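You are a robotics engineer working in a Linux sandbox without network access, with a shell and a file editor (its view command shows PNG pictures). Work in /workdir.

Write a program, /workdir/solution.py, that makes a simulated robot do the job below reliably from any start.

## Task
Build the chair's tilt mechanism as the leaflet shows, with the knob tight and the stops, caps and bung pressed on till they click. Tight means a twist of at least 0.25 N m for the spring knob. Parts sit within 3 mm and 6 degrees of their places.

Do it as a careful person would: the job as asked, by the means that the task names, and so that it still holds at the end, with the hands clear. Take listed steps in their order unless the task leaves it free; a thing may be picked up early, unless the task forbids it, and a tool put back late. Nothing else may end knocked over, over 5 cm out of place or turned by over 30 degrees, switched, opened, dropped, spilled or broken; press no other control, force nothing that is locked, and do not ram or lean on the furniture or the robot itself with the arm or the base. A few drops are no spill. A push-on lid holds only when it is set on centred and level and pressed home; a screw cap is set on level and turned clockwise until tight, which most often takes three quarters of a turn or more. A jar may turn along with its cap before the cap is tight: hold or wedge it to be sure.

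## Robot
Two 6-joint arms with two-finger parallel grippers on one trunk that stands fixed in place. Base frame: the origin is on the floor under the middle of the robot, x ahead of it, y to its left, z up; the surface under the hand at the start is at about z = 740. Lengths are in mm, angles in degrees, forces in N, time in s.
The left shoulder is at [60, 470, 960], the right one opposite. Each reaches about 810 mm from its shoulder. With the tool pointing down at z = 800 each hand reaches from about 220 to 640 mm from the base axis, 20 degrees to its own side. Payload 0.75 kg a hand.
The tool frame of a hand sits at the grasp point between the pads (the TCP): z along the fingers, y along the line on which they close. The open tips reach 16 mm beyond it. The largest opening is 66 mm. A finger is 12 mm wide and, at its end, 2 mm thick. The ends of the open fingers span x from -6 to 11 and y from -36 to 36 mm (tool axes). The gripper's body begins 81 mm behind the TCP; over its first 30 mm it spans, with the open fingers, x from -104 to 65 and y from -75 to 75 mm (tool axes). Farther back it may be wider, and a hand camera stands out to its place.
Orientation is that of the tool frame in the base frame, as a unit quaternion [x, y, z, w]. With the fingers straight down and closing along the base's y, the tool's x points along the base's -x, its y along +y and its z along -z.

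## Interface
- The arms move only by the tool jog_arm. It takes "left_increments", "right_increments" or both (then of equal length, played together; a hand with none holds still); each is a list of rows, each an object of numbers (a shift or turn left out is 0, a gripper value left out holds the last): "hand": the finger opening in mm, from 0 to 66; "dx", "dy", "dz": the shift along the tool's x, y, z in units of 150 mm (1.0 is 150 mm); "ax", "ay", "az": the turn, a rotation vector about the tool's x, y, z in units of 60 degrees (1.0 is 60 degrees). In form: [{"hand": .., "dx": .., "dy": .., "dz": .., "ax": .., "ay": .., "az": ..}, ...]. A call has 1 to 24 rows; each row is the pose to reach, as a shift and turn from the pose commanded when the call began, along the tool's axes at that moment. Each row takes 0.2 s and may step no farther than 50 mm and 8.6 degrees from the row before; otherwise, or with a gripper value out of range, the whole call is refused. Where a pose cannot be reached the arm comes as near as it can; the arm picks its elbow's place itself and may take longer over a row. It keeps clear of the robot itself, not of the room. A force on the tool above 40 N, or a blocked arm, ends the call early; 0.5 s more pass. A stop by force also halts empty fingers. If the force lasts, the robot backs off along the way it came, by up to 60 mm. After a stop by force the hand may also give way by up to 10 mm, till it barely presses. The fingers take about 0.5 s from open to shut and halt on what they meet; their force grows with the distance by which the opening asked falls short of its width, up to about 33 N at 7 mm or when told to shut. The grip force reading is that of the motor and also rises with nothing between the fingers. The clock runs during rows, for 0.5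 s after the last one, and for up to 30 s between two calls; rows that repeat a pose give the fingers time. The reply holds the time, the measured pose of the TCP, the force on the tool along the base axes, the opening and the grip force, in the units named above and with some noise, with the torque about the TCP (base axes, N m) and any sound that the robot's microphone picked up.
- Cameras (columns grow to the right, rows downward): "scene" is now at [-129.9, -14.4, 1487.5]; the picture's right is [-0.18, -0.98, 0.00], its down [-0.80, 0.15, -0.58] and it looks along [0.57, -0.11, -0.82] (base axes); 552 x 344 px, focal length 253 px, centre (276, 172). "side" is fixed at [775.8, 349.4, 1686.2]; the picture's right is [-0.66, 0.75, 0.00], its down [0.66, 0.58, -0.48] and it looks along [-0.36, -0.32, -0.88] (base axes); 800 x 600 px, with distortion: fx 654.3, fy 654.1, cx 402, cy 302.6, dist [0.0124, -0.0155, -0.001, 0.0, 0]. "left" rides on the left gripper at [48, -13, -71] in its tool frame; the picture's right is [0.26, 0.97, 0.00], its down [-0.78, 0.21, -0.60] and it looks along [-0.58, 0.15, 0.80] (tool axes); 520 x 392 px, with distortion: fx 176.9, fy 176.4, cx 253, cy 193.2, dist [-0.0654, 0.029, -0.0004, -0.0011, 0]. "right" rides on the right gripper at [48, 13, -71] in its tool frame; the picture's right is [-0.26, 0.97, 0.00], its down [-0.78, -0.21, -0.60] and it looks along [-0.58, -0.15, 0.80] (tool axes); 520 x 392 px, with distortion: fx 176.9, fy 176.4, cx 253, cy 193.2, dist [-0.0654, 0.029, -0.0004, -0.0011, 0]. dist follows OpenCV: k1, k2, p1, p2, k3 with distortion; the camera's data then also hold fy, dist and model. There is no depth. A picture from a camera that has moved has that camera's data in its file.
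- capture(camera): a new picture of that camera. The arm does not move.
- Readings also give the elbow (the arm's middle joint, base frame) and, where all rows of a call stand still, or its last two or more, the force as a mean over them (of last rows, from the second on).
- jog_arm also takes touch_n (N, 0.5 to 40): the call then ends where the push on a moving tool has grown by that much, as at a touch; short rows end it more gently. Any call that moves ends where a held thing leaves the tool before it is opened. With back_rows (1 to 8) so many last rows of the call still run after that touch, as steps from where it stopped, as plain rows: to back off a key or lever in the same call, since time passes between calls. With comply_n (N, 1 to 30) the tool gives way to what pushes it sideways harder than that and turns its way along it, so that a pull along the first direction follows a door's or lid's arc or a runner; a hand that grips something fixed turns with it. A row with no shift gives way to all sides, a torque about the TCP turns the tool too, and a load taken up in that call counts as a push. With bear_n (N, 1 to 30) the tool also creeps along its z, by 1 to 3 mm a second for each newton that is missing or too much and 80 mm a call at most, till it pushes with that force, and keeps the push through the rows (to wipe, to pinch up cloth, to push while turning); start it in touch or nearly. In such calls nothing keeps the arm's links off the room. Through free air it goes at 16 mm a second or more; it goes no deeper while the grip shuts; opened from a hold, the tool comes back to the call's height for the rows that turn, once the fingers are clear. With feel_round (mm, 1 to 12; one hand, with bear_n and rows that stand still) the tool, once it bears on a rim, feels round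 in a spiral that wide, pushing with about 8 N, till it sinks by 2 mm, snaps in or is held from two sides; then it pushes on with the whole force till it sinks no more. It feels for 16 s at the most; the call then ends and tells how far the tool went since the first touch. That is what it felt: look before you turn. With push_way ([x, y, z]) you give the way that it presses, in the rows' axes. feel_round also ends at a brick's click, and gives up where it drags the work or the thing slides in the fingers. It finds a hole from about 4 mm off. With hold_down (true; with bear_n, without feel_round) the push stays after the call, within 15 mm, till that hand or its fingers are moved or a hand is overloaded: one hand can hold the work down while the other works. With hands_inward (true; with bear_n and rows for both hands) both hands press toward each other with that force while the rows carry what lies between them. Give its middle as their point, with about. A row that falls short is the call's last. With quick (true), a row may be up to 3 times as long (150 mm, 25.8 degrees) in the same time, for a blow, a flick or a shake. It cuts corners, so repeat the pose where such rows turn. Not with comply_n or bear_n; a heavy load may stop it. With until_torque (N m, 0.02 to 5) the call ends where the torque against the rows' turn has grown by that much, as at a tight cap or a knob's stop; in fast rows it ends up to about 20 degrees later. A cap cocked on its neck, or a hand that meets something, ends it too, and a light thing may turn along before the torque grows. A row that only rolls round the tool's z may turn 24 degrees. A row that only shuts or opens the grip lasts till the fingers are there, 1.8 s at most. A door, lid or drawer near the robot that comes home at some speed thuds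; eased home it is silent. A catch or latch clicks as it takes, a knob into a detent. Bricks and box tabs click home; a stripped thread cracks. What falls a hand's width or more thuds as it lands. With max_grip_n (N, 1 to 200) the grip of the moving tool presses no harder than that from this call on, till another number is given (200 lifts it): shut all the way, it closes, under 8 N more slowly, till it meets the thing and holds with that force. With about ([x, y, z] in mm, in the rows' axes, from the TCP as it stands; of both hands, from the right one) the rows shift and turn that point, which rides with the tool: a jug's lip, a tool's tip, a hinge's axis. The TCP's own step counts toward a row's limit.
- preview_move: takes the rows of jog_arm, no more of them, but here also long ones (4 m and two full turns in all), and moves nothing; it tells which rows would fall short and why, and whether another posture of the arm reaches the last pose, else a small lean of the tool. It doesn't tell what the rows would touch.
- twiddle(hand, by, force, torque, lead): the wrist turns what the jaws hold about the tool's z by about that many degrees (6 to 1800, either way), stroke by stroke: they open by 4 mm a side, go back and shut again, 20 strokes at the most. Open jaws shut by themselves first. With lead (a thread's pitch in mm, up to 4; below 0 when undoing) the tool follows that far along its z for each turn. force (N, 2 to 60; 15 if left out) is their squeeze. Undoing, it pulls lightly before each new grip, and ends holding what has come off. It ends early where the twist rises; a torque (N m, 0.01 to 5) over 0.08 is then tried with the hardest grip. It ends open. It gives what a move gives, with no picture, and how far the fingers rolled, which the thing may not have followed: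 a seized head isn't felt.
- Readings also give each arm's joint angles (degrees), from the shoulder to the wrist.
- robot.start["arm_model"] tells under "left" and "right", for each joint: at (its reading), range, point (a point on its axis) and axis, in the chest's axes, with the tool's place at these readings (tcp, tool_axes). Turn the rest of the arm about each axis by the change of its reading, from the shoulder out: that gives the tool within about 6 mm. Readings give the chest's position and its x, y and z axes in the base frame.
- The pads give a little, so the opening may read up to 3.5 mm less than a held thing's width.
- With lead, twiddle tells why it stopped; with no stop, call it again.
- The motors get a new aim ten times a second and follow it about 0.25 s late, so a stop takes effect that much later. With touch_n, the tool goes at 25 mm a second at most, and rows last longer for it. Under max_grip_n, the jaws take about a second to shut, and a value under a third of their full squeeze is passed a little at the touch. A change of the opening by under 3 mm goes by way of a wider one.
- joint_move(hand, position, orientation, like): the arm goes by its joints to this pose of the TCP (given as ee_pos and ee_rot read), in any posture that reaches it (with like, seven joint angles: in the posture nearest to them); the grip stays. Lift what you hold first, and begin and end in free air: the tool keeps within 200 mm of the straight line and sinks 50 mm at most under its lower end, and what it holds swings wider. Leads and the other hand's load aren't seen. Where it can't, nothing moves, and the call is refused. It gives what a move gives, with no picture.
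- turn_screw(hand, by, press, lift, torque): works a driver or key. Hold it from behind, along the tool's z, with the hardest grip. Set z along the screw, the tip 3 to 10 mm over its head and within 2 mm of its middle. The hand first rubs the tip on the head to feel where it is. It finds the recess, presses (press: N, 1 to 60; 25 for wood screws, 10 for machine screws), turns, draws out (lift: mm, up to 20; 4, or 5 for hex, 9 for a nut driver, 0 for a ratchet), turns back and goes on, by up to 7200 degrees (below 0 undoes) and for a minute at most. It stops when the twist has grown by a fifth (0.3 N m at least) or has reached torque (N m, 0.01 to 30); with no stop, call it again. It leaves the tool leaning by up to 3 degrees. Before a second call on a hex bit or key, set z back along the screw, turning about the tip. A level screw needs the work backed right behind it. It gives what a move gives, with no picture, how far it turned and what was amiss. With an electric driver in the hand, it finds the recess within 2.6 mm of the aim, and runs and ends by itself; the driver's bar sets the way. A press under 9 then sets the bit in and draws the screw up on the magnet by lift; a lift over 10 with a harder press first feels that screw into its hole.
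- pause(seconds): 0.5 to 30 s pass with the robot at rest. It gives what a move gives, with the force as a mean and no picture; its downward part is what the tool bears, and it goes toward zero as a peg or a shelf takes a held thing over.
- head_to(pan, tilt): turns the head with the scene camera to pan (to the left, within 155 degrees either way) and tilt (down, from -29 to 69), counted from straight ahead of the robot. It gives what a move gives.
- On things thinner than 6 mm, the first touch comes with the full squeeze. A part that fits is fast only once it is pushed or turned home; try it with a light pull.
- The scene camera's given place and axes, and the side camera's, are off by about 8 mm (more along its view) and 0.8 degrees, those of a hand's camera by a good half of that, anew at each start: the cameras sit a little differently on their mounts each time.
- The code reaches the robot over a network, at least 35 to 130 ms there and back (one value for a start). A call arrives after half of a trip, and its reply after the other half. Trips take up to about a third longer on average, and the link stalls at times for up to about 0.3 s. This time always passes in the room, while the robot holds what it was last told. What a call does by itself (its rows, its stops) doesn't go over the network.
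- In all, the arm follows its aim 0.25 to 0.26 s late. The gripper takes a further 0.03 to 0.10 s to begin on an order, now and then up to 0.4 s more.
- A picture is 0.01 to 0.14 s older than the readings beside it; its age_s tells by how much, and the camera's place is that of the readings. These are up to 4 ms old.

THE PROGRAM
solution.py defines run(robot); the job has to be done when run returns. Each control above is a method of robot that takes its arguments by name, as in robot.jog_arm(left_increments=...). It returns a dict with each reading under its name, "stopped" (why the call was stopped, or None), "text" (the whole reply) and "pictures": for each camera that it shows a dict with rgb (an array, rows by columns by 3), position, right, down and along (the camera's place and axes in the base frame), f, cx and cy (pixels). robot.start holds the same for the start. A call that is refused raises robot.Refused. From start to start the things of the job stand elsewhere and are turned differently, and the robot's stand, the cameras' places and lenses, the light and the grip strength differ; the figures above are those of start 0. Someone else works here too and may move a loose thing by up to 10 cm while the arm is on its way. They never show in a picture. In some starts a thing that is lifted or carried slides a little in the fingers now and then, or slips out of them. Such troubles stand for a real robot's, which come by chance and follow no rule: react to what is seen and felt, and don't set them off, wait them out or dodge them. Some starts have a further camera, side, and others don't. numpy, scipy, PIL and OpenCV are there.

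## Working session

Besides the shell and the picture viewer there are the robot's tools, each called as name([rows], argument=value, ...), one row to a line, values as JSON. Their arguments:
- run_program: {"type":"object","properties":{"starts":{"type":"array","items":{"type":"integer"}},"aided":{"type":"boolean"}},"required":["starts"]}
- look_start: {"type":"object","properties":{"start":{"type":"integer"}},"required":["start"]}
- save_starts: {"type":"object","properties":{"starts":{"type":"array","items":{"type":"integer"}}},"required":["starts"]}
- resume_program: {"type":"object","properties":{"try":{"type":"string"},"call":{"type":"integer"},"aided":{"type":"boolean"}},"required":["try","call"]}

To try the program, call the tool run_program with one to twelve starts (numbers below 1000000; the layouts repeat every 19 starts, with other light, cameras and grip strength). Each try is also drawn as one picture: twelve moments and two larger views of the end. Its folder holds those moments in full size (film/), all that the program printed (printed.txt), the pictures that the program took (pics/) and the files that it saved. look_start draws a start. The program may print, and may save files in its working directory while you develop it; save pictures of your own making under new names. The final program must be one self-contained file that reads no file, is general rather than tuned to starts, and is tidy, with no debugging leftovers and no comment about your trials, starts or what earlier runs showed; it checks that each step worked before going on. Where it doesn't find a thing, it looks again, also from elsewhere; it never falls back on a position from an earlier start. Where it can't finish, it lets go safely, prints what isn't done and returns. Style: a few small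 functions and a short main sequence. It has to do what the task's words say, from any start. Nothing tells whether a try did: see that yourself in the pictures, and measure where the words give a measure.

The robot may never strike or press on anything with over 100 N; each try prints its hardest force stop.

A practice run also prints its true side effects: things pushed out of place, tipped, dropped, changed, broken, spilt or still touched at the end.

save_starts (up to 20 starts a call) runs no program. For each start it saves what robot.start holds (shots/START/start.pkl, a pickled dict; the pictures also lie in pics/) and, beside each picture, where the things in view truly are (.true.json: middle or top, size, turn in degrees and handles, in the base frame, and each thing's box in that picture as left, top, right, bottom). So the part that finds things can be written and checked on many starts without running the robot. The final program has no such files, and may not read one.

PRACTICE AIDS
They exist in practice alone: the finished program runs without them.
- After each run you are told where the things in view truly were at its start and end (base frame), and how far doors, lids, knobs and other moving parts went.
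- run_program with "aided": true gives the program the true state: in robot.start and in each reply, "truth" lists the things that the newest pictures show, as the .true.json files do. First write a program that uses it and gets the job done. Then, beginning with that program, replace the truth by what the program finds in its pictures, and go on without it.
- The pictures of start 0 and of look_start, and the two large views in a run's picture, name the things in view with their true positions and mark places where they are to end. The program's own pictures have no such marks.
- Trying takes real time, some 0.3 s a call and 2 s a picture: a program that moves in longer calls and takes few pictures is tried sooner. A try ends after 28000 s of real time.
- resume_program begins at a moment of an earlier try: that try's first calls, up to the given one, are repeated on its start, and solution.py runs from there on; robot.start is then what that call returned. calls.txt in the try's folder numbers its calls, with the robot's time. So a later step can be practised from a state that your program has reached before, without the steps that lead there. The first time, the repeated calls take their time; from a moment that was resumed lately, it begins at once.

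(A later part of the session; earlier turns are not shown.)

```bash
cd /workdir; cat src/find.py src/edge.py src/survey.py
```

```text
from survey import *

TRAYS = {1: (321, 229), -1: (319, 211)}
TRAY_PEGS = {1: [(30, 50, 3), (30, -15, 3), (30, -79, 3)], -1: [(31, -3, 11), (116, -52, 5)]}
LEAFLET = [Block([(x, y, z) for x, z in ((20, 0), (220, 0), (165, 260)) for y in (-275, 215)], "veil")]
HOMES = {"rocker": 760, "lever": CRADLE, "pin": CRADLE, "bush": CRADLE, "pin cap": CRADLE, "lever cap": CRADLE,
         "seat": 760, "washer": 762}


def mosaic(views, image_of, z):
    """The views' images, laid together on the level z."""
    total, weights = 0, 1e-3
    for view in views:
        image, weight = overhead(view, image_of(view), z)
        total, weights = total + image * weight, weights + weight
    return total / weights


def match(image, shape, rim):
    """How much higher the image is within the shape than just round it, wherever the shape is put."""
    shape = np.pad(shape, rim + 1)
    far = cv2.distanceTransform(1 - shape, cv2.DIST_L2, 5)
    ring = (far > 1) & (far <= rim + 1)
    return cv2.filter2D(image, -1, (shape / shape.sum() - ring / ring.sum()).astype(np.float32))


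def footprint(solids, T):
    polygons = [apply(T @ s.place, s.corners)[:, 1::-1] / CELL for s in solids]
    n = int(np.abs(np.vstack(polygons)).max()) + 1
    shape = np.zeros((2 * n + 1,) * 2, np.uint8)
    for points in polygons:
        cv2.fillConvexPoly(shape, cv2.convexHull(np.round((points + n) * 8).astype(np.int32)), 1, shift=3)
    return shape


class Tray:
    def __init__(self, views, side):
        self.side, self.half = side, np.divide(TRAYS[side], 2)
        self.solids = [box(self.half[0] * np.array((-1, 1)), self.half[1] * np.array((-1, 1)), (0, TRAY - TABLE), "wood")]
        wood, best = mosaic(views, lambda view: look_of(view, "wood").clip(0, 0.2), TRAY), (-np.inf,)
        for yaw in range(-25, 26):
            score = match(wood, footprint(self.solids, flat(0, 0, yaw)), 6) * (FLOOR[..., 1] * side > 0)
            best = max(best, (score.max(), *FLOOR.reshape(-1, 2)[score.argmax()], yaw))
        self.place = flat(*best[1:], TABLE)
        self.pegs = [([Rod(r, 12, 19, "wood", (x, y, 0))], self.place) for x, y, r in TRAY_PEGS[side]]

    def outside(self, points):
        """How far the points lie beyond the tray's rim."""
        return (np.abs((points[..., :2] - self.place[:2, 3]) @ self.place[:2, :2]) - self.half).max(-1)


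class Table:
    """The table's near edge, the two trays, and the room that the leaflet takes behind them."""

    def __init__(self, views):
        self.trays = [Tray(views, side) for side in (1, -1)]
        self.middle = np.mean([tray.place[1, 3] for tray in self.trays])
        behind = max(tray.place[0, 3] + tray.half[0] for tray in self.trays)
        self.bodies = [(tray.solids, tray.place) for tray in self.trays] + [(LEAFLET, flat(behind, self.middle, 0, TABLE))]
        bare = np.all([tray.outside(FLOOR) > 0 for tray in self.trays], axis=0) & (np.abs(FLOOR[..., 1]) < 450)
        self.edge = FLOOR[0, 0, 0]
        light = mosaic(views, lambda view: self.excess(view, "white", []), TABLE)
        rows = np.array([np.median(row[cells]) for row, cells in zip(light, bare)])[:bare.sum(1).clip(345).argmin() + 4]
        self.edge = FLOOR[np.argmax(np.cumsum(-0.15 - rows.clip(-0.3, 0))), 0, 0]

    def excess(self, view, paint, known):
        """How much more each pixel looks like the paint than is usual on the surface behind it."""
        if ("ground", self.edge) not in view.maps:
            top = [box((self.edge, 900), (-660, 660), (TABLE - 1, TABLE), "table")]
            ground = paints_in(view, view.seen(self.bodies + known + [(top, np.eye(4))]))
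            grounds = ("table", "wood", "dark")
            view.maps["ground", self.edge] = ([enlarge(view, ground != p) < 0.5 for p in grounds],
                                              enlarge(view, np.isin(ground, grounds)) > 0.5)
        look, (surfaces, shown) = look_of(view, paint), view.maps["ground", self.edge]
        usual = np.full_like(look, -9)
        for pixels in surfaces:
            some = look[::4, ::4][pixels[::4, ::4]]
            np.maximum(usual, np.median(some) if len(some) else 0, out=usual, where=pixels)
        return (look - usual) * shown

    def suits(self, tray, points):
        """Where a part may rest on this tray, or on the table if there is none."""
        if tray:
            return tray.outside(points) < 8
        return np.all([t.outside(points) > -8 for t in self.trays], axis=0) & (points[..., 0] > self.edge)


def resting(name, tilt, yaw):
    """The part's pose on the level zero with its middle over the origin; when it lies, it points along the yaw."""
    R = turn(Z, yaw) @ turn(Y, -tilt)
    return pose((*(R @ -middle(name))[:2], -(corners(name) @ R[2]).min()), R)


def homes(name, trays):
    """The ways in which the part may lie on its stand, each with its tray."""
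    turns = [tray.place[:3, :3] @ (frame(tray.side * Y, Z) if HOMES[name] == CRADLE else np.eye(3)) for tray in trays]
    return [(pose((*(R @ -middle(name))[:2], HOMES[name]), R), tray) for R, tray in zip(turns, trays)]


def rests(name, trays):
    """The ways in which the part may lie about, each with the tray that it needs, if any."""
    step = 8 if np.ptp(corners(name), axis=0).max() > 100 else 30
    return [(pose((TRAY if tray else TABLE) * Z) @ resting(name, tilt, yaw), tray) for tilt in KINDS[name].tilts
            for yaw in range(0, 180 if tilt == 90 else 360 if tilt % 180 or step < 30 else 1, step) for tray in (None, *trays)]


def all_rests(name, trays):
    """Also on its stand, and propped up on a rim or a peg."""
    propped = [(pose((TRAY if tray else TABLE) * Z) @ resting(name, 22, yaw), tray) for yaw in range(0, 360, 45) for tray in (None, *trays)]
    return rests(name, trays) + (homes(name, trays) if name in HOMES else []) + propped * (KINDS[name].width > 25 and not KINDS[name].spins)


def likely_spots(name, views, ways, table, taken, count):
    """The spots at which the pictures look most like the part."""
    best, maps = np.zeros(FLOOR.shape[:2]), {}
    for way in ways:
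        z, score = 6 * round(apply(way[0], middle(name))[2] / 6), 0
        for paint in {s.paint for s in MODELS[name]} - {None}:
            if (paint, z) not in maps:
                maps[paint, z] = mosaic(views, lambda view: table.excess(view, paint, taken).clip(0), z)
            score = score + match(maps[paint, z], footprint([s for s in MODELS[name] if s.paint == paint], way[0]), 3)
        best = np.maximum(best, score * table.suits(way[1], FLOOR))
    spots = []
    while len(spots) < count and best.max() > 0.03:
        spot = FLOOR.reshape(-1, 2)[best.argmax()]
        best[np.linalg.norm(FLOOR - spot, axis=2) < 22] = 0
        if all(clearance(np.c_[np.tile(spot, (7, 1)), np.linspace(748, 784, 7)], body) > 2 for body in taken):
            spots.append(spot)
    return spots


def best_views(views, point, count):
    """The views that have the point nearest and in the clear."""
    weights = [how_well_seen(view, point[None, None])[1].item() for view in views]
    return [views[k] for k in np.argsort(weights)[::-1][:count] if weights[k] > 0.15 * max(weights)]


def likeness(name, place, views, bodies, moves=np.eye(4)[None], width=1.5):
    """How much the pictures look like the part at this place, after each of these moves in the room."""
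    return np.mean([scan(v, (MODELS[name], inv(v.place) @ place), v.seen(bodies), inv(v.place) @ moves @ place, width, 2.5)
                    for v in views], axis=0)


def shifts(reach, step=1.5):
    return np.array([pose((x, y, 0)) for x, y in grid(*[np.arange(-reach, reach + 0.1, step)] * 2)])


def adjust(name, guess, views, bodies, spread, about=None, reaches=(6, 4, 3, 2)):
    """The part's pose from a guess whose spread is given along the axes of the pose 'about', and the share of its edges that fit."""
    about = pose(apply(guess, middle(name))) if about is None else about

    def where(x):
        return about @ to_pose(x) @ inv(about) @ guess

    scenes = [(v, MODELS[name], lambda x, v=v: inv(v.place) @ where(x), lambda x, o=v.seen(bodies): o) for v in views]
    x, _, counts = fit(scenes, spread, reaches, None, 1.5)
    good, count = np.sum(counts, axis=0)
    adjust.last = x, np.sum(counts, axis=0) #dbg
    return where(x), good / (count + 4)


def identify(name, spot, views, ways, table, bodies, reach):
    """How much the pictures look like the part near the spot, and how it lies there."""
    ways = [pose((*spot, 0)) @ way[0] for way in ways if table.suits(way[1], spot)]
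    views = best_views(views, apply(ways[0], middle(name)), 3) if ways else []
    if not views:
        return 0, None
    moves = shifts(reach, max(1.5, reach / 18))
    guesses = []
    for T in ways:
        scores = likeness(name, T, views, bodies, moves, 2 + reach // 30)
        guesses.append((scores.max(), round(T[2, 2], 2), moves[scores.argmax()] @ T))
    guesses.sort(key=lambda guess: -guess[0])
    found = []
    for k, (_, tilt, T) in enumerate(guesses):
        if sum(tilt == guess[1] for guess in guesses[:k]) < 2:
            sway = 10 if 0.8 < abs(tilt) < 0.99 else 2.5
            T, share = adjust(name, T, views, bodies, (4, 4, 4, sway, sway, 8), reaches=(5, 4, 3, 2, 2))
            score = likeness(name, T, views, bodies)[0]
            found.append((score + share + 0.09 * (tilt == 1), score, T))
    return max(found, key=lambda f: f[0])[1:]


def detect(name, views, ways, table, taken, count):
    """The likeliest poses of the part in the pictures, best first."""
    spots = likely_spots(name, views, ways, table, taken, count)
    found = [identify(name, spot, views, ways, table, table.bodies + taken, 7.5) for spot in spots]
    say('detect', name, *['%.2f(%d %d)' % (s, *T[:2, 3]) for s, T in found if s])
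    return [T for score, T in sorted(found, key=lambda f: -f[0]) if score > 0.3]


def bore_seen(name, place, views):
    """Above zero if the pictures show the part's blind hole at the end where it should be and not at the other."""
    size, total = corners(name).max(0), 0
    disc = np.array([(x, y, 0) for x, y in grid(*[np.linspace(-0.7, 0.7, 15) * size[0]] * 2) if np.hypot(x, y) < 0.7 * size[0]])
    for view in views:
        T = inv(view.place) @ place
        for sign, points in ((1, disc), (-1, disc + size[2] * Z)):
            dark = sample(look_of(view, "dark"), view.pixels(apply(T, points))[None])[0]
            inner = np.linalg.norm(disc, axis=1) < 0.45 * size[0]
            facing = sign * unit(apply(T, points.mean(0))) @ T[:3, 2]
            total += sign * max(facing - 0.22, 0) * (dark[inner].max() - np.percentile(dark, 30) - 0.45)
    return total
from geo import *

HUES = {"yellow": (0.16, -1.0), "red": (1.1, -0.08), "blue": (-0.35, 0.5), "orange": (0.83, -0.66),
        "green": (-0.65, -0.34), "brass": (0.2, -0.75), "wood": (0.17, -0.27), "white": (0.015, -0.02), "steel": (-0.012, 0.04)}


def colour_cast(views):
    """The colour that grey things have in a camera's pictures."""
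    colours = np.vstack([view.rgb[::4, ::4].reshape(-1, 3) for view in views]) + 4.0
    grey = colours[(np.ptp(np.log(colours), axis=1) < 0.3) & (colours.mean(1) > 70)]
    return np.median(grey / grey[:, 1:2], axis=0) if len(grey) > 200 else np.ones(3)


@lru_cache(maxsize=32)
def look_of(view, paint):
    """A map that is high where the picture has this paint."""
    smooth = cv2.split(cv2.GaussianBlur(view.rgb.astype(np.float32), (0, 0), 0.6))
    r, g, b = (np.log(colour / float(white) + 8) for colour, white in zip(smooth, view.white))
    if paint in ("dark", "finger"):
        return -np.maximum(g, r)
    if paint in ("steel", "white", "wood"):
        unlike = cv2.magnitude(r - g - HUES[paint][0], b - g - HUES[paint][1])
        return np.maximum(0.3 - unlike, -0.1) if paint == "wood" else 0.5 * b - 1.5 * unlike
    c, s = unit(HUES[paint]).tolist()
    return np.clip((r - g) * c + (b - g) * s - np.abs((r - g) * s - (b - g) * c), 0, 1.5)


def sample(image, pixels):
    p = np.ascontiguousarray(pixels, np.float32)
    return cv2.remap(image, p, None, cv2.INTER_LINEAR, borderMode=cv2.BORDER_REPLICATE).astype(np.float32, copy=False)


def outline(view, body, others=(), step=2.5):
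    """The body's visible edges between unlike paints, and the creases of bare steel: points, outward normals, paints."""
    solids, T = body
    rows, creases = [], all(s.paint in ("steel", None) for s in solids)
    for s in solids:
        e = s.edges(inv(T @ s.place)[:3, 3], step)
        rows.append(np.c_[apply(s.place, e[:, :3]), e[:, 3:] @ s.place[:3, :3].T])
    rows = np.vstack(rows)
    P = apply(T, rows[:, :3])
    uv = view.pixels(P)
    keep = (P[:, 2] > 15) & view.inside(uv, 4)
    rows, P, uv = rows[keep], P[keep], uv[keep]
    along = unit(view.pixels(P + 0.05 * rows[:, 3:] @ T[:3, :3].T) - uv)
    normal = np.c_[along[:, 1], -along[:, 0]]
    offsets = np.array([-2.0, -0.15, 0.15, 2.0])[:, None, None]
    depth, paint, face = (a.reshape(4, -1) for a in
                          cast([body, *others], view.rays(uv + offsets * normal).reshape(-1, 3)))
    far = np.linalg.norm(P, axis=1)
    keep = (depth[1:3].max(0) > far - 1.0) & (np.abs(depth[1:3].min(0) - far) < 4)
    keep &= (paint[1] != paint[2]) | (creases & (face[1] != face[2]))
    keep &= (paint[0] == paint[1]) & (paint[2] == paint[3]) & ~np.any(paint == "veil", axis=0)
    flip = depth[0] > depth[3]
    normal[flip], paint[:, flip] = -normal[flip], paint[::-1, flip]
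    return rows[keep, :3], normal[keep], paint[1, keep], paint[2, keep]


def contrast(view, pixels, behind, ahead):
    """For rows of pixels across edges: how much more each looks like the paint behind than the one ahead."""
    out = np.zeros(pixels.shape[:2], np.float32)
    for paints, sign in ((behind, 1), (ahead, -1)):
        for paint in set(paints) - {""}:
            out[paints == paint] += sign * sample(look_of(view, paint), pixels[paints == paint])
    return out


def grey_on_grey(behind, ahead):
    """The edges at which either side may be the lighter one."""
    return (behind == ahead) | (np.isin(behind, ("steel", "white")) & np.isin(ahead, ("steel", "white", "")))


def find_edges(view, uv, normal, behind, ahead, reach):
    """How far along its normal each edge lies in the picture, and how clear it is."""
    s = np.arange(-reach - 2, reach + 2.1, 0.5)
    pixels = uv[:, None] + s[:, None] * normal[:, None]
    level = contrast(view, pixels, behind, ahead)
    fall = level[:, 2:-6] - level[:, 6:-2]
    faint = grey_on_grey(behind, ahead)
    if faint.any():
        level = sample(look_of(view, "dark"), pixels[faint])
        fall[faint] = np.maximum(fall[faint], np.abs(level[:, 2:-6] - level[:, 6:-2]) * (fall[faint] > -0.3))
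    best = (np.sqrt(np.maximum(fall, 0)) * np.exp(-0.5 * (s[4:-4] / (1.2 * reach)) ** 2)).argmax(1)
    rows = np.arange(len(uv))
    shift = s[4:-4][best]
    for _ in range(2):
        colours = sample(view.rgb, uv[:, None] + (shift[:, None] + np.arange(-4, 5) * 0.4)[..., None] * normal[:, None])
        jump = colours[:, 0] - colours[:, -1]
        share = np.einsum("nsc,nc->ns", colours - colours[:, -1:], jump) / ((jump ** 2).sum(1)[:, None] + 1e-6)
        shift = shift + np.clip((np.clip(share, -0.2, 1.2).sum(1) - 4.5) * 0.4, -0.6, 0.6)
    clear = np.clip((fall[rows, best] - 0.06) / 0.2, 0, 1) * np.clip(np.linalg.norm(jump, axis=1) / 25, 0, 1)
    return shift, clear


def fit(scenes, spread, reaches=(8, 5, 3, 2), start=None, step=2.5):
    """Moves models onto their edges in pictures.

    A scene is (view, solids, pose in the camera as a function of the unknowns, other bodies
    as such a function). The unknowns are expected at zero within their spread, and each
    outline may look a little too wide or narrow. Returns the unknowns, their covariance, and
    for each scene the count of edge points that fit and of all.
    """
    n = len(spread)
    spread = np.r_[spread, np.full(len(scenes), 0.4)]
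    x = np.r_[np.zeros(n) if start is None else start, np.zeros(len(scenes))]
    for reach in reaches:
        found = []
        for view, solids, where, others in scenes:
            P, normal, behind, ahead = outline(view, (solids, where(x[:n])), others(x[:n]), step)
            uv = view.pixels(apply(where(x[:n]), P))
            shift, clear = find_edges(view, uv, normal, behind, ahead, reach) if len(P) else (uv[:, 0], uv[:, 0])
            found.append((view, where, P, normal, uv + shift[:, None] * normal, clear))

        def misses(x):
            return np.concatenate([((view.pixels(apply(where(x[:n]), P)) - goal) * normal).sum(1) + wider
                                   for (view, where, P, normal, goal, _), wider in zip(found, x[n:])])

        clear = np.concatenate([f[-1] for f in found])
        r = misses(x)
        J = np.column_stack([(misses(x + d) - r) / 0.01 for d in 0.01 * np.eye(len(x))])
        for scale in np.geomspace(reach, max(0.45, reach / 6), 6):
            w = clear / (1 + (r / scale) ** 2) ** 2 / max(1.0, scale) ** 2
            information = J.T @ (w[:, None] * J) + np.diag(spread ** -2)
            x = x - np.linalg.solve(information, J.T @ (w * r) + x / spread ** 2)
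            r = misses(x)
    good = np.split((np.abs(r) < 1) & (clear > 0.2), np.cumsum([len(f[2]) for f in found])[:-1])
    return x[:n], np.linalg.inv(information)[:n, :n], [(int(g.sum()), len(g)) for g in good]


def scan(view, body, others, moves, width=2.0, step=3.0):
    """How well the body's outline suits the picture after each of these moves (poses in the camera)."""
    P, normal, behind, ahead = outline(view, body, others, step)
    if len(P) < 8:
        return np.zeros(len(moves))
    moved = np.c_[P, np.ones(len(P))].astype(np.float32) @ moves[:, :3].transpose(1, 2, 0).astype(np.float32)
    uv, normal = view.pixels(moved.transpose(1, 2, 0)), normal.astype(np.float32)
    fall = sum(s * contrast(view, uv - s * width * normal[:, None], behind, ahead) for s in (1, -1))
    faint = grey_on_grey(behind, ahead)
    if faint.any():
        across, along = (np.abs(sum(s * sample(look_of(view, "dark"), uv[faint] + s * width * way[faint, None]) for s in (1, -1)))
                         for way in (normal, normal[:, ::-1] * (1, -1)))
        fall[faint] = np.where(fall[faint] > -0.3, np.maximum(fall[faint], 2.4 * (across - along)), fall[faint])
    return np.tanh(fall / 0.6).mean(0)


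def grid(*axes):
    return np.stack(np.meshgrid(*axes, indexing="ij"), -1).reshape(-1, len(axes))
from dbg import *

CELL = 2.5
FLOOR = np.stack(np.meshgrid(np.arange(150, 820, CELL), np.arange(-720, 720, CELL), indexing="ij"), -1)


def paints_in(view, bodies):
    """The paint that every fourth pixel shows of these bodies."""
    h, w = view.rgb.shape[:2]
    pixels = grid(np.arange(1.5, h, 4), np.arange(1.5, w, 4))[:, ::-1]
    return cast(bodies, view.rays(pixels))[1].reshape(-1, (w + 2) // 4)


def enlarge(view, mask):
    """A coarse mask at the size of the picture, shrunk from its edges."""
    return cv2.resize(cv2.erode(mask.astype(np.float32), np.ones((3, 3))), view.rgb.shape[1::-1])


def how_well_seen(view, points):
    """The pixels of a grid of points in the room, and weights that tell how well the picture shows them."""
    if "clear" not in view.maps:
        view.maps["clear"] = enlarge(view, paints_in(view, view.veils) == "") > 0.5
    P = apply(inv(view.place), points).astype(np.float32)
    uv = view.pixels(P)
    weight = sample(view.maps["clear"].astype(np.float32), uv) * view.inside(uv, 8) * (P[..., 2] > 0)
    return uv, weight * (250 / np.linalg.norm(P, axis=2)) ** 3


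def overhead(view, image, z):
    """The image as it lies on the level z, and how well each cell of that level is seen."""
    coarse = FLOOR[::4, ::4] + 1.5 * CELL
    uv, weight = how_well_seen(view, np.dstack([coarse, np.full(coarse.shape[:2], z)]))
    uv, weight = (cv2.resize(a, FLOOR.shape[1::-1]) for a in (uv, cv2.erode(weight, np.ones((2, 2)))))
    return sample(image, uv), weight


def find_plate(view):
    """The plate's pose as the head sees it, but for half a turn."""
    dark, seen = overhead(view, look_of(view, "dark"), TABLE)
    dark = np.where(seen > 0, np.tanh(2 * (dark - np.percentile(dark[seen > 0], 40)) - 1), 0).astype(np.float32)
    cells, best = grid(*[np.arange(-64, 65) * CELL] * 2), (-np.inf,)
    for yaw in range(0, 180, 4):
        out = (np.abs(cells @ turn(Z, yaw)[:2, :2]) - (75, 110)).max(1).reshape(129, 129)
        inner, rim = (out < -2), (out > 2) & (out < 16)
        score = cv2.filter2D(dark, -1, (inner / inner.sum() - rim / rim.sum()).astype(np.float32))
        best = max(best, (score.max(), *FLOOR.reshape(-1, 2)[score.argmax()], yaw))
    return flat(*best[1:], TABLE)


def plate_in(view, guess, doubt):
    """The plate's pose in the camera from a guess in the room that may be so many mm off, and the share that fits."""
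    T, plate = inv(view.place) @ guess, MODELS["plate"]
    if doubt:
        steps = np.arange(-doubt, doubt + 0.1, 4.0)
        moves = T @ np.array([flat(*g) for g in grid(steps, steps, np.arange(-12, 13, 3))])
        T = moves[np.argmax(scan(view, (plate, T), view.veils, moves, 5, 9))]
    spread, reaches = ((10, 10, 10, 3, 3, 3), (16, 10, 6, 4, 3, 2)) if doubt else ((4, 4, 4, 1.5, 1.5, 1.5), (10, 6, 4, 3, 2))
    x, _, ((good, count),) = fit([(view, plate, lambda x: T @ to_pose(x), lambda x: view.veils)], spread, reaches)
    return T @ to_pose(x), good / max(count, 60)


def stud_score(view, T):
    steel, rest = ([s for s in MODELS["plate"] if (s.paint == "steel") == want] for want in (True, False))
    return scan(view, (steel, T), view.veils + [(rest, T)], T[None], 1.5, 2)[0]


def fit_errors(arms, sights, plate):
    """Finds the errors of both arms' readings from their sights of the plate; returns its pose."""
    def misses(x):
        at = flat(*x[18:], TABLE)
        out = [to_vector(inv(seen) @ inv(arm.true(q, x[9 * arms.index(arm):][:9]) @ arm.mount) @ at) * (1, 1, 1, 3, 3, 3)
               for arm, q, seen in sights]
        return np.r_[np.ravel(out), x[:18] / np.tile((1, 1, 1, 4, 4, 4, 8, 8, 8), 2)]

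    found = least_squares(misses, np.r_[arms[0].error, arms[1].error, plate[:2, 3], heading_of(plate[:, 0])], loss="soft_l1")
    for k, arm in enumerate(arms):
        arm.error = found.x[9 * k:][:9]
    say('   errors', np.abs(found.fun[:-18].reshape(-1, 6)).mean(0), np.abs(found.fun[:-18].reshape(-1, 6)).max(0))
    return flat(*found.x[18:], TABLE)


def tour(arm, spot):
    """Pictures of the spot from all round."""
    views, back = [], arm.outward(spot) + 180
    for turned, pitch, distance in ((50, -25, 230), (0, -40, 220), (-40, -25, 230), (-70, 0, 230),
                                    (-110, 35, 210), (-130, 20, 210), (-130, 45, 220)):
        for more, nearer in ((0, 0), (10, 0), (20, 0), (20, 40), (20, 80), (20, 120)):
            at = spot + nearer * turn(Z, back) @ X
            T = arm.viewpoint(at, back - turned * arm.side, pitch + (more if abs(turned) > 90 else -more), distance)
            T[2, 3] = max(T[2, 3], 875)
            if arm.posture(T) is not None:
                arm.travel(T, 10 if len(views) == 2 else 66, 875)
                views.append(arm.look())
                break
    return views


def sweep(arm):
    """Pictures of the table on the arm's side."""
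    views = []
    for x, y, heading, pitch in ((500, 240, -120, 30), (550, 260, -90, 10), (540, 340, -30, 30), (460, 390, -30, 30),
                                 (420, 340, -90, 30), (370, 390, -90, -5)):
        arm.travel(pose((x, y * arm.side, 940), tool_axes(heading * arm.side, pitch)), 66)
        views.append(arm.look())
    arm.park()
    return views


def calibrate(robot, arms):
    """Looks round, and finds the plate and the errors of the arms. Returns the plate's pose and the pictures."""
    for arm in arms:
        arm.park(66)
    robot.head_to(pan=0, tilt=52)
    plate = find_plate(View(robot.capture(camera="scene")["pictures"]["scene"]))
    tours, found = [(tour(arm, plate[:3, 3] + 20 * Z), sweep(arm)) for arm in arms], []
    for arm, (near, far) in zip(arms, tours):
        arm.white = colour_cast(near + far)
        arm.fit_mount([arm.situate(view) for view in near + far[:2]])
        found += [(arm, view, plate_in(arm.situate(view), plate, 56)[0]) for view in near]
    half = max((flat(0, 0, 0), flat(0, 0, 180)), key=lambda H: sum(stud_score(view, T @ H) for _, view, T in found))
    fits, plate = [(arm, view, *plate_in(view, view.place @ T @ half, 0)) for arm, view, T in found], plate @ half
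    for least in (0.75, 0.7):
        sights = [(arm, view.q, T) for arm, view, T, share in fits if share > least]
        say(' '.join('%d' % (100 * f[-1]) for f in fits))
        if min(sum(sight[0] is arm for sight in sights) for arm in arms) < 3:
            raise Trouble("the plate was not found")
        plate = fit_errors(arms, sights, plate)
        fits = [(arm, view, *plate_in(arm.situate(view), plate, 0)) for arm, view, _ in found]
    if np.median([f[-1] for f in fits]) < 0.6:
        raise Trouble("the plate did not lie still")
    return plate, [arm.situate(view) for arm, (near, far) in zip(arms, tours) for view in near + far]
```

```bash
cd /workdir; ls tmp/*.py | tr '\n' ' '; cat tmp/mkset.py; cat tmp/cls2.py; cat tmp/rp.py; cat tmp/o.py; cat show.py; cat tmp/calls.py
```

```text
tmp/bias.py tmp/bias2.py tmp/cal.py tmp/calls.py tmp/cls1.py tmp/cls2.py tmp/cls3.py tmp/d1.py tmp/det.py tmp/dry.py tmp/e1.py tmp/e2.py tmp/e3.py tmp/e4.py tmp/fr.py tmp/fr2.py tmp/heard.py tmp/jl.py tmp/knobfit.py tmp/l2.py tmp/l3.py tmp/lead.py tmp/lf.py tmp/load.py tmp/mkset.py tmp/mock.py tmp/mos.py tmp/o.py tmp/prof.py tmp/q.py tmp/rect.py tmp/replay.py tmp/rp.py tmp/stats.py tmp/sub.py tmp/sv.py tmp/t1.py tmp/t2.py tmp/t3.py tmp/t4.py tmp/traymap.py tmp/truth.py tmp/v.py tmp/wall.py import sys,re,glob;sys.path.insert(0,'/workdir/tmp')
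from rp import *
items=[]
for d in sorted(sum([glob.glob(f'/workdir/runs/{r}*') for r in sys.argv[2:]],[])):
    run=d.split('/')[-1]
    if not glob.glob(d+'/state_*.pkl') or not glob.glob(d+'/notes.pkl'): continue
    R=Run(run);noted={n[0]+1:n for n in R.notes}
    L=sorted(int(f.split('_')[-1][:-4]) for f in glob.glob(d+'/state_*.pkl'))
    lines=[l for l in open(d+'/out.txt') if l.startswith('inspect')]
    ns=[n for n in sorted(noted) if len(noted[n][4])==1 and R.entry(n-2)[0]=='capture' and n-2 not in noted and R.entry(n-1)[0]=='jog_arm']
    lines=[l for l in lines if not l.rstrip().endswith('False')]
    print(run,len(ns),len(lines))
    if len(ns)!=len(lines): continue
    for n,l in zip(ns,lines):
        name=noted[n][4][0][0];spot=np.array([float(x) for x in re.search(r'\) \[([^\]]*)\]',l).group(1).split()])
        st=max(k for k in L if k<n)
        class U(pickle.Unpickler):
            def persistent_load(_,k): return None if k=='robot' else R.start if k=='reply' else getattr(job,k)
        R.b=b=U(open(d+f'/state_{st}.pkl','rb')).load()[1]['bench']
        V=[R.view(n-2),R.view(n)]
        more=[m for m in sorted(noted) if m>n][:2]
        more=[R.view(m) for m in more if len(noted[m][4])==1 and noted[m][4][0][0]==name and m not in ns]
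        T=[t for t in V[1].truth if NAMES.get(t['name'])==name]
        if not T: continue
        t=min(T,key=lambda t:np.linalg.norm(t['centre']-spot))
        if np.linalg.norm(t['centre']-spot)>25: continue
        for v in V+more: v.arm=None;v.maps={}
        bodies=b.table.bodies+b.work()+[(MODELS[p.name],p.place) for p in b.loose if p.place is not None and p.name!=name]
        items.append(dict(run=run,n=n,name=name,spot=spot,views=V,more=more,table=b.table,bodies=bodies,truth=t))
pickle.dump(items,open(f'/workdir/tmp/{sys.argv[1]}.pkl','wb'));print(len(items))
import sys,pickle,time;sys.path.insert(0,'/workdir/src')
from job import *
import find
cv2.setNumThreads(1)
I=pickle.load(open('/workdir/tmp/set44.pkl','rb'))
k=int(sys.argv[1]);L=[]
find.say=lambda *a:L.append(a)
for j,i in list(enumerate(I))[k::2]:
    name,V,B,t=i['name'],i['views'],i['bodies'],i['truth']
    if name=='rocker': continue
    L.clear();t0=time.process_time()
    s,P=identify(name,i['spot'][:2],V,all_rests(name,i['table'].trays),i['table'],B,15)
    tilt=np.degrees(np.arccos(np.clip(P[2,2],-1,1)));d=min(abs(tilt-t['tilt']),abs(180-tilt-t['tilt']) if name!='bung' else 999)
    cl={}
    for a in L:
        sc=sum(map(float,a[3].split()))
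        if sc>cl.get(a[1],(0,))[0]: cl[a[1]]=(sc,a[2])
    print(j,name,t['tilt'],'BAD' if d>7 else 'ok','%d %.2f'%(tilt,s),apply(P,middle(name))-t['centre'],'b %.2f'%bore_seen(name,P,V),' '.join('%.2f:%.2f(%d)'%(c,*v) for c,v in sorted(cl.items())),'%.1fs'%(time.process_time()-t0),flush=True)
    look_of.cache_clear()
import sys,pickle,io;sys.path.insert(0,'/workdir/src');sys.path.append('/workdir/dev')
import job,arm as A,dbg,find,hands,survey,plan,aid
from job import *
from aid import NAMES
from loadlog import loadlog
def _say(*a): print(*a)
for m in (job,A,dbg,find,hands,survey,plan): m.say=_say
class Run:
    def __init__(s,run,state=None):
        import glob
        d=f'/workdir/runs/{run}/';s.start,s.log,s.base=loadlog(run);s.notes=pickle.load(open(d+'notes.pkl','rb'))
        L=sorted(int(f.split('_')[-1][:-4]) for f in glob.glob(d+'state_*.pkl'));state=max([L[0]]+[k for k in L if k<=(state or 0)])
        class U(pickle.Unpickler):
            def persistent_load(_,k): return None if k=='robot' else s.start if k=='reply' else getattr(job,k)
        s.b=U(open(d+f'state_{state}.pkl','rb')).load()[1]['bench']
        t=s.b.table
        if len(t.bodies)<3:
            t.bodies.append((LEAFLET,flat(max(tray.place[0,3]+tray.half[0] for tray in t.trays),np.mean([tray.place[1,3] for tray in t.trays]),0,TABLE)))
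    def entry(s,n): return s.log[n-1-s.base]
    def view(s,n):
        name,k,o=s.entry(n);a=s.b.arms[k['camera']=='right'];m=n
        while s.entry(m)[0]!='jog_arm': m-=1
        a.read(s.entry(m)[2]);v=View(o['pictures'][a.hand]);v.q,v.gap,v.arm,v.truth,v.n=a.q,a.gap,a,o.get('truth'),n
        return a.situate(v)
    def views(s,a,b): return [s.view(n) for n in range(a,b+1) if s.entry(n)[0]=='capture' and s.entry(n)[1]['camera']!='scene']
"""o.py RUN [from step] [to step] [level]"""
import sys,re
lo=int(sys.argv[2]) if len(sys.argv)>2 else -1;hi=int(sys.argv[3]) if len(sys.argv)>3 else 99;lv=int(sys.argv[4]) if len(sys.argv)>4 else 0
k=-1;line=''
for l in open(f'/workdir/runs/{sys.argv[1]}/out.txt'):
    l=re.sub(r'array\(|\)|np\.\w+\(','',l.rstrip());l=re.sub(r'(\d)\.(?=[ \],])',r'\1',l);l=re.sub(r'(\.\d\d)\d+',r'\1',l);l=re.sub(r'\s+',' ',l).replace('[ ','[').replace(' ]',']').replace('-0 ','0 ').replace('-0]','0]').strip()
    if l.startswith('====='):
        k=int(l.split()[1])
        if 'secure' in l or 'survey' in l: continue
    if not lo<=k<=hi or l.startswith('CHECK'): continue
    w=l.split()[0] if l else ''
    if w=='land' and lv<3: continue
    if re.match(r'u\d+$|L$',w):
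        if lv>=1: line+=' '+w+re.sub(r' \[\] #\d+','',l[len(w):]).replace(' [','[',1)
        elif w=='L': line+='L'
        else: line+='u'
        continue
    if lv<2 and (l.startswith(('plate [','held ','first ','second ','grasp ','plate at','seated','true ')) ): continue
    if line: print('   ',line);line=''
    print(l[:190])
if line: print('   ',line)
import sys;sys.path.insert(0,'/workdir/src');sys.path.append('/workdir/dev')
from dbg import *
from sheet import sheet
from loadlog import loadlog
run=sys.argv[1];st,log,*base=loadlog(run);log=[('',)]*(base[0] if base else 0)+log;notes=pickle.load(open(f'/workdir/runs/{run}/notes.pkl','rb'))
N={}
for n in notes: N[n[0]]=n
idx=[i for i,l in enumerate(log) if l[0]=='capture']
if len(sys.argv)<3 or '-' in sys.argv[2]:
    a,b=map(int,sys.argv[2].split('-')) if len(sys.argv)>2 else (0,9999)
    print(' '.join('%d%s'%(i+1,log[i][1]['camera'][0]+('*' if i in N else '')) for i in idx if a<=i+1<=b));sys.exit()
sel=[int(a)-1 for a in sys.argv[2].split(',')];z=float(sys.argv[3]) if len(sys.argv)>3 else 2
crop=[int(int(a)*z) for a in (sys.argv[4] if len(sys.argv)>4 else '0,260,60,460').split(',')]
ims=[]
for i in sel:
    v=View(list(log[i][2]['pictures'].values())[0]);im=cv2.resize((255*(v.rgb/255)**.7).astype(np.uint8),None,fx=z,fy=z,interpolation=cv2.INTER_CUBIC)
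    if i in N:
        _,h,mount,gap,B=N[i];B=[(MODELS[n] if isinstance(n,str) else n,T) for n,T in B];F=[(FINGERS[s],inv(mount)@pose(Y*s*gap/2)) for s in(-1,1)]
        for k,b in enumerate(B):
            P=outline(v,b,F+B[:k]+B[k+1:],2)[0]
            for p in v.pixels(apply(b[1],P)): cv2.circle(im,tuple(np.round(((p+.5)*z-.5)*16).astype(int)),11,[(0,255,0),(255,0,255),(0,255,255)][min(k,2)],-1,cv2.LINE_AA,4)
    ims.append(im[crop[0]:crop[1],crop[2]:crop[3]])
sheet(ims,max(1,min(len(ims),1700//ims[0].shape[1])),labels=[s+1 for s in sel])
import sys,pickle,numpy as np
sys.path.insert(0,'/workdir/src')
sys.path.append('/workdir/dev')
from loadlog import loadlog
np.set_printoptions(precision=1,suppress=True,linewidth=200)
def extra(reply):
    return [l for l in reply['text'].split('\n') if l and not l.startswith(('left_', 'right_', 'chest', 'head pan', 'time_s', 'left joints', 'right joints', 'stops so far'))]
st,log,base=loadlog(sys.argv[1])
a,b=int(sys.argv[2]),int(sys.argv[3])
for i in range(a,b+1):
    n,k,o=log[i-1-base]
    if n=='capture':
        print(i,'capture',k['camera'],[(t['name'],t['centre']) for t in o.get('truth',[]) if len(sys.argv)>4 and sys.argv[4] in t['name']]);continue
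    h='left' if 'left_increments' in k else 'right'
    rows=k.get(h+'_increments',[{}])
    print(i,o['time_s'],h[0],len(rows),rows[0].get('hand',''),np.array(o[h+'_ee_pos']),'gap',o[h+'_finger_gap'],'F',np.array(o[h+'_ft_force']),[l[:90] for l in extra(o)])
```

```bash
cd /workdir; cat src/dbg.py src/aid.py src/y2.py; for s in 85 86 92; do echo == $s; grep -n "bung" runs/045_start$s/out.txt | head -30; done
```

```text
from arm import *
import pickle, io, base64, zlib, time, resource
np.set_printoptions(precision=1, suppress=True, linewidth=200, legacy='1.25')
RESUME = None


class Tap:
    """Logs every call."""
    def __init__(s, robot):
        s.r, s.start, s.Refused, s.log, s.n = robot, robot.start, robot.Refused, [], 0
        s.notes, s.seen, s.base = [], [], 0
        s.note(robot.start)
    def note(s, out):
        if out.get('truth'): s.seen = out['truth']
    def __getattr__(s, name):
        def call(**k):
            out = getattr(s.r, name)(**k)
            s.n += 1
            with open('log.stream', 'ab') as f: pickle.dump((name, k, out if name == 'capture' else {a: b for a, b in out.items() if a != 'pictures'}), f)
            s.note(out)
            return out
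        return call
    def save(s):
        pickle.dump((s.start, s.base), open('start.pkl', 'wb'))
        pickle.dump(s.notes, open('notes.pkl', 'wb'))


def thing(truth, name, near=None):
    L = [t for t in truth if t['name'] == name]
    if near is not None: L.sort(key=lambda t: np.linalg.norm(np.array(t['centre'][:2]) - near[:2]))
    return L[0] if L else None



def extra(reply):
    return [l for l in reply['text'].split('\n') if l and not l.startswith(('left_', 'right_', 'chest', 'head pan', 'time_s', 'left joints', 'right joints', 'stops so far'))]


def checkpoint(tap, state, label=''):
    names = {id(v): k for k, v in globals().items() if isinstance(v, type)}
    class P(pickle.Pickler):
        def persistent_id(s, o):
            if o is tap: return 'robot'
            if isinstance(o, type) and id(o) in names: return names[id(o)]
            if isinstance(o, dict) and 'pictures' in o: return 'reply'
    b = io.BytesIO(); P(b).dump((tap.n, state))
    open('state_%d.pkl' % tap.n, 'wb').write(b.getvalue())
    tap.save()
    say('CHECKPOINT', tap.n, label, 'cpu', round(time.process_time()), 'mb', resource.getrusage(0).ru_maxrss // 1024, time.strftime('%H:%M'))


def restore(tap):
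    class U(pickle.Unpickler):
        def persistent_load(s, k):
            return tap if k == 'robot' else tap.start if k == 'reply' else globals()[k]
    tap.n, state = U(io.BytesIO(zlib.decompress(base64.b64decode(RESUME)))).load()
    tap.base = tap.n
    return state
from survey import *

NAMES = {'socket rocker': 'rocker', 'pivot bush': 'bush', 'pivot pin': 'pin', 'paddle lever': 'lever', 'spring seat': 'seat', 'tension spring': 'spring',
         'thrust washer': 'washer', 'tilt stop': 'stop', 'pin cap': 'pin cap', 'lever cap': 'lever cap', 'spring knob': 'knob', 'socket bung': 'bung'}


def from_truth(truth):
    out, yaws = [], {1: 0, -1: 0}
    for t in truth:
        if t['name'] == 'socket rocker' and t['centre'][1] > 150: yaws[1] = t['yaw']
        if t['name'] == 'spring seat' and t['centre'][1] < -150: yaws[-1] = t['yaw'] + 90
    for t in truth:
        n, c = NAMES.get(t['name']), np.array(t['centre'], float)
        if n is None: continue
        side = 1 if c[1] > 0 else -1
        if n == 'rocker': T = flat(*c[:2], t['yaw'], 760) @ pose(39 * Y)
        elif t['tilt'] > 60:
            axis = turn(Z, yaws[side]) @ Y * side
            T = pose(c - axis * t['size'][2] / 2, frame(axis, Z))
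        else: T = pose((*c[:2], t['foot_top_z'][0]))
        out.append(Part(n, T))
    return out
from aid import *
from job import *


def verify(bench, part):
    truth = bench.robot.seen
    p = thing(truth, 'cheek plate')
    if isinstance(part, Hold):
        T, name = part.place(), part.part.name
        L = [t for t in truth if NAMES.get(t['name']) == name]
        if L and p:
            c = apply(T, middle(name)); t = min(L, key=lambda t: np.linalg.norm(c - t['centre']))
            P = flat(*p['centre'][:2], p['yaw'], TABLE)
            say('   inhand', apply(inv(bench.plate), c) - apply(inv(P), t['centre']), t['tilt'], round(np.degrees(np.arccos(np.clip(T[2, 2], -1, 1)))))
        return
    fitted = part in bench.fitted
    c = apply(bench.plate @ part.place if fitted else part.place, middle(part.name))
    L = [t for t in truth if NAMES.get(t['name']) == part.name]
    if not L: return
    t = min(L, key=lambda t: np.linalg.norm(c - t['centre']))
    if fitted and p:
        P = flat(*p['centre'][:2], p['yaw'], TABLE)
        say('   TRUE', part.name, apply(inv(P), t['centre']) - apply(part.place, middle(part.name)), 'yaw', wrapped(t['yaw'] - p['yaw']), 'tilt', t['tilt'], 'plate', p['centre'][:2], p['yaw'])
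    else:
        say('   true', c - t['centre'], 'tilt', t['tilt'], round(np.degrees(np.arccos(np.clip(part.place[2, 2], -1, 1)))))


def run(robot):
    robot = Tap(robot)
    cv2.setNumThreads(1)
    try:
        state = restore(robot) if RESUME else dict(bench=Bench(robot), action='')
        bench = state['bench']
        try:
            if state['action'] == 'fit_part' and bench.last is not None and bench.last.arm.busy is bench.last:
                attempt(secure, bench)
            build(bench)
        except Trouble as trouble:
            print('Stopped', trouble)
        leave(bench)
        print('fitted', len(bench.fitted), bench.doubts)
    finally:
        robot.save()
== 85
16:detect bung 0.86(619 -280) 0.84(619 -280) 0.86(619 -280)
793:inspect bung right (0, -20, 75) [ 619.3 -279.9  766.4] 0.81 (array([ 635.6, -274.2,  762.7,    5.4,  -63.2,   10.6]), False)
796:plans bung [('right', 4.3), None]
797:take bung right 4.6 [ 624.6 -276.3  768.3] [   9.9   -0.2   26.7   -1.2 -140.    -0.4]
802:inspect bung right (0, -20, 75) [ 591.  -370.   765.9] 0.74 (array([ 596.1, -363. ,  759.1,   14.1,  -31.3,   43.8]), False)
805:plans bung [('right', 4.3), None]
806:take bung right 4.5 [ 591.4 -368.   769.5] [ -3.3  -0.1  31.5 180.    2.7   0. ]
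811:inspect bung right (0, -20, 75) [ 589.8 -369.   767.7] 0.88 (array([ 605.7, -376.4,  763.7,   -1.9,  -63.6,   -2.8]), False)
814:plans bung [('right', 4.3), None]
815:take bung right 4.6 [ 594.5 -375.8  769.3] [   9.9   -0.    26.7   -0.2 -140.    -0.1]
820:inspect bung right (0, -20, 75) [ 591.  -369.2  766.3] 0.73 (array([ 596.5, -363. ,  759.2,   14.3,  -31.5,   43.7]), False)
823:plans bung [('right', 4.3), None]
824:take bung right 4.5 [ 591.8 -368.   769.6] [ -3.3  -0.1  31.5 180.    3.    0. ]
829:TROUBLE the bung cannot be brought to its place #1095
832:inspect bung right (0, -20, 75) [ 589.9 -370.5  766.8] 0.88 (array([ 605.5, -379.8,  763.2,   -1.9,  -63.1,   -2.8]), False)
835:plans bung [('right', 4.3), None]
836:take bung right 4.6 [ 594.3 -379.1  768.9] [   9.9   -0.    26.7   -0.2 -140.    -0.1]
841:inspect bung right (0, -20, 75) [ 590.8 -369.5  766.2] 0.73 (array([ 595.6, -363.8,  759. ,   13.7,  -30.3,   43.8]), False)
844:plans bung [('right', 4.3), None]
845:take bung right 4.5 [ 591.  -368.7  769.6] [ -3.3  -0.1  31.5 180.    2.8   0. ]
850:inspect bung right (0, -20, 75) [ 590.  -368.6  766.9] 0.88 (array([ 605.6, -376.4,  763.6,   -2. ,  -63.3,   -2.9]), False)
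853:plans bung [('right', 4.3), None]
854:take bung right 4.6 [ 594.5 -375.7  769.2] [   9.9   -0.    26.7   -0.2 -140.    -0.1]
859:inspect bung right (0, -20, 75) [ 590.8 -371.8  765. ] 0.78 (array([ 603.7, -362.5,  764.4,   20.5,  -61.2,   32.5]), False)
862:plans bung [('right', 4.3), None]
863:take bung right 4.6 [ 594.7 -369.2  770. ] [   9.9    0.1   26.7    0.4 -140.     0.2]
868:TROUBLE the bung cannot be brought to its place #1185
871:inspect bung right (0, -20, 75) [ 591.2 -370.1  765.3] 0.88 (array([ 606.6, -369.8,  763.3,    0. ,  -63.3,    0.1]), False)
874:plans bung [('right', 4.3), None]
875:take bung right 4.6 [ 595.5 -369.9  768.9] [   9.9    0.    26.7    0.  -140.     0. ]
== 86
16:detect bung 0.65(605 -79) 0.58(608 -71) 0.38(595 -80)
786:inspect bung right (0, -20, 75) [594.6 -76.1 755. ] 0.64 (array([589.8, -75.4, 775. ,   0. , 179.5,   0.7]), False)
806:take bung right 65.7 [589.9 -75.3 762.5] [ 10.6  -2.8  15.1 -70.2   9.2 150.6]
812:inspect bung left (0, -5, 75) [336.3 142.1 760.8] -0.0 (array([349.8, 128.6, 740. ,   0. ,   0. ,   0. ]), False)
813:detect bung 0.49(291 171) 0.44(291 172) 0.24(293 149) 0.70(291 173)
814:inspect bung left (45, -5, 75) [293.3 169.6 752.8] 0.6 (array([301.6, 166.1, 741.6,   3.9, -24.4, -43.6]), False)
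817:plans bung [('right', 6.6), ('left', 4.3)]
818:take bung left 4.6 [296.6 167.2 753. ] [   6.     3.7   29.7   43.3 -154.6    7.6]
823:inspect bung left (0, -20, 75) [349.6  93.8 750.1] 0.47 (array([ 346.1,   83.4,  742.7,   -0.2,  -24.3, -132.4]), False)
826:plans bung [('right', 6.6), ('left', 4.3)]
827:take bung left 5.6 [344.6  87.2 754.5] [   2.8    6.4   29.7   89.  -136.    15.7]
832:inspect bung left (0, -5, 75) [349.2  95.2 749.7] 0.51 (array([343.8, 112.4, 752.3,  32.8, -54.7,  55.5]), False)
835:plans bung [('right', 6.6), ('left', 4.3)]
836:take bung left 8.3 [338.6 102.8 758.4] [  10.6   -2.8   24.9  -16.9 -129.1   -7.9]
841:TROUBLE the bung cannot be brought to its place #1040
844:inspect bung left (0, -20, 75) [349.4  95.2 752.5] 0.61 (array([360.2,  83.3, 749.5, -28.1, -58.4, -46.7]), False)
847:plans bung [('right', 6.6), ('left', 4.3)]
848:take bung left 5.6 [353.3  92.  755.2] [  10.9    0.1   24.9    0.5 -130.     0.2]
853:inspect bung left (0, -20, 75) [348.8  93.5 755.6] 0.52 (array([ 339.3,   86.4,  752.1,  -82.8,  -20.4, -131.2]), False)
856:plans bung [('right', 6.6), ('left', 4.3)]
857:take bung left 4.7 [349.3  91.6 757.5] [   0.8   -0.    31.9 -177.2    0.2   31.3]
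862:inspect bung left (0, -20, 75) [349.5  94.8 752.8] 0.59 (array([362.6,  78.6, 749.5, -30. , -58.7, -48.8]), False)
865:plans bung [('right', 6.6), ('left', 4.3)]
866:take bung left 5.6 [356.1  87.7 755. ] [  10.9    0.1   24.9    0.3 -130.     0.2]
871:inspect bung left (0, -20, 75) [351.   93.6 753.9] 0.46 (array([ 342.8,   83.6,  752. ,  -88.1,  -14.6, -139.5]), False)
874:plans bung [('right', 6.6), ('left', 4.3)]
875:take bung left 4.7 [353.5  87.  757.4] [  6.7   0.1  29.9 162.8   1.3 -75.9]
880:TROUBLE the bung cannot be brought to its place #1131
883:inspect bung left (0, -20, 75) [348.4  94.6 752.3] 0.6 (array([362. ,  82.9, 749.4, -28.8, -59. , -47.2]), False)
886:plans bung [('right', 6.6), ('left', 4.3)]
== 92
16:detect bung 0.78(597 -322) 0.79(598 -323) 0.79(596 -321)
804:inspect bung right (0, -20, 75) [ 596.7 -322.2  778. ] 0.78 (array([ 614.3, -317.7,  762.7,    8.3,  -65.2,   14.1]), False)
807:plans bung [('right', 4.3), None]
808:take bung right 4.7 [ 603.3 -320.7  767.9] [  10.9   -0.1   24.9   -0.8 -130.    -0.4]
813:inspect bung right (0, -20, 75) [ 531.2 -339.3  767.3] 0.76 (array([ 527.4, -325.8,  765.3,   45.5,  -51.3,   74.5]), False)
816:plans bung [('right', 4.3), None]
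817:take bung right 4.6 [ 526.1 -336.9  771. ] [   9.9   -0.1   26.7   -0.4 -140.    -0.1]
822:inspect bung right (0, -20, 75) [ 530.7 -338.2  765.5] 0.85 (array([ 544.5, -336.7,  763. ,    1.9,  -62.5,    2.9]), False)
825:plans bung [('right', 4.3), None]
826:take bung right 4.6 [ 533.4 -337.3  768.7] [  10.9    0.    24.9    0.2 -130.     0.1]
831:inspect bung right (0, -20, 75) [ 531.3 -339.1  768.5] 0.74 (array([ 530.5, -326.6,  764.4,   52.6,  -50.5,   80.8]), False)
834:plans bung [('right', 4.3), None]
835:take bung right 4.6 [ 530.9 -338.   769.5] [   9.9    0.    26.7    0.1 -140.     0. ]
840:TROUBLE the bung cannot be brought to its place #1044
843:inspect bung right (0, -20, 75) [ 530.3 -338.8  765.6] 0.85 (array([ 544.9, -336.8,  763. ,    2. ,  -62.8,    2.9]), False)
846:plans bung [('right', 4.3), None]
847:take bung right 4.6 [ 533.8 -337.5  768.7] [  10.9    0.    24.9    0.2 -130.     0.1]
852:inspect bung right (0, -20, 75) [ 530.9 -337.6  768.2] 0.76 (array([ 526.9, -326.2,  765.5,   45.6,  -50.7,   75.3]), False)
855:plans bung [('right', 4.3), None]
856:take bung right 4.6 [ 525.8 -337.2  771.3] [   9.9   -0.1   26.7   -0.4 -140.    -0.1]
861:inspect bung right (0, -20, 75) [ 531.9 -339.8  765.3] 0.85 (array([ 545.7, -339.5,  763. ,    1. ,  -62.9,    1.5]), False)
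864:plans bung [('right', 4.3), None]
865:take bung right 4.6 [ 534.6 -339.8  768.7] [  10.9    0.    24.9    0.1 -130.     0. ]
870:inspect bung right (0, -20, 75) [ 533.5 -339.6  768.8] 0.77 (array([ 530. , -327.2,  765.4,   46.2,  -51. ,   75.5]), False)
873:plans bung [('right', 4.3), None]
874:take bung right 4.5 [ 529.  -338.3  771. ] [   8.6   -0.    28.3   -0.4 -150.    -0.1]
879:TROUBLE the bung cannot be brought to its place #1134
882:inspect bung right (0, -20, 75) [ 530.9 -339.9  764.3] 0.86 (array([ 547.4, -338.4,  762.9,    2. ,  -62.7,    2.9]), False)
885:plans bung [('right', 4.3), None]
886:take bung right 4.6 [ 536.3 -339.   768.6] [  10.9    0.    24.9    0.2 -130.     0.1]
```

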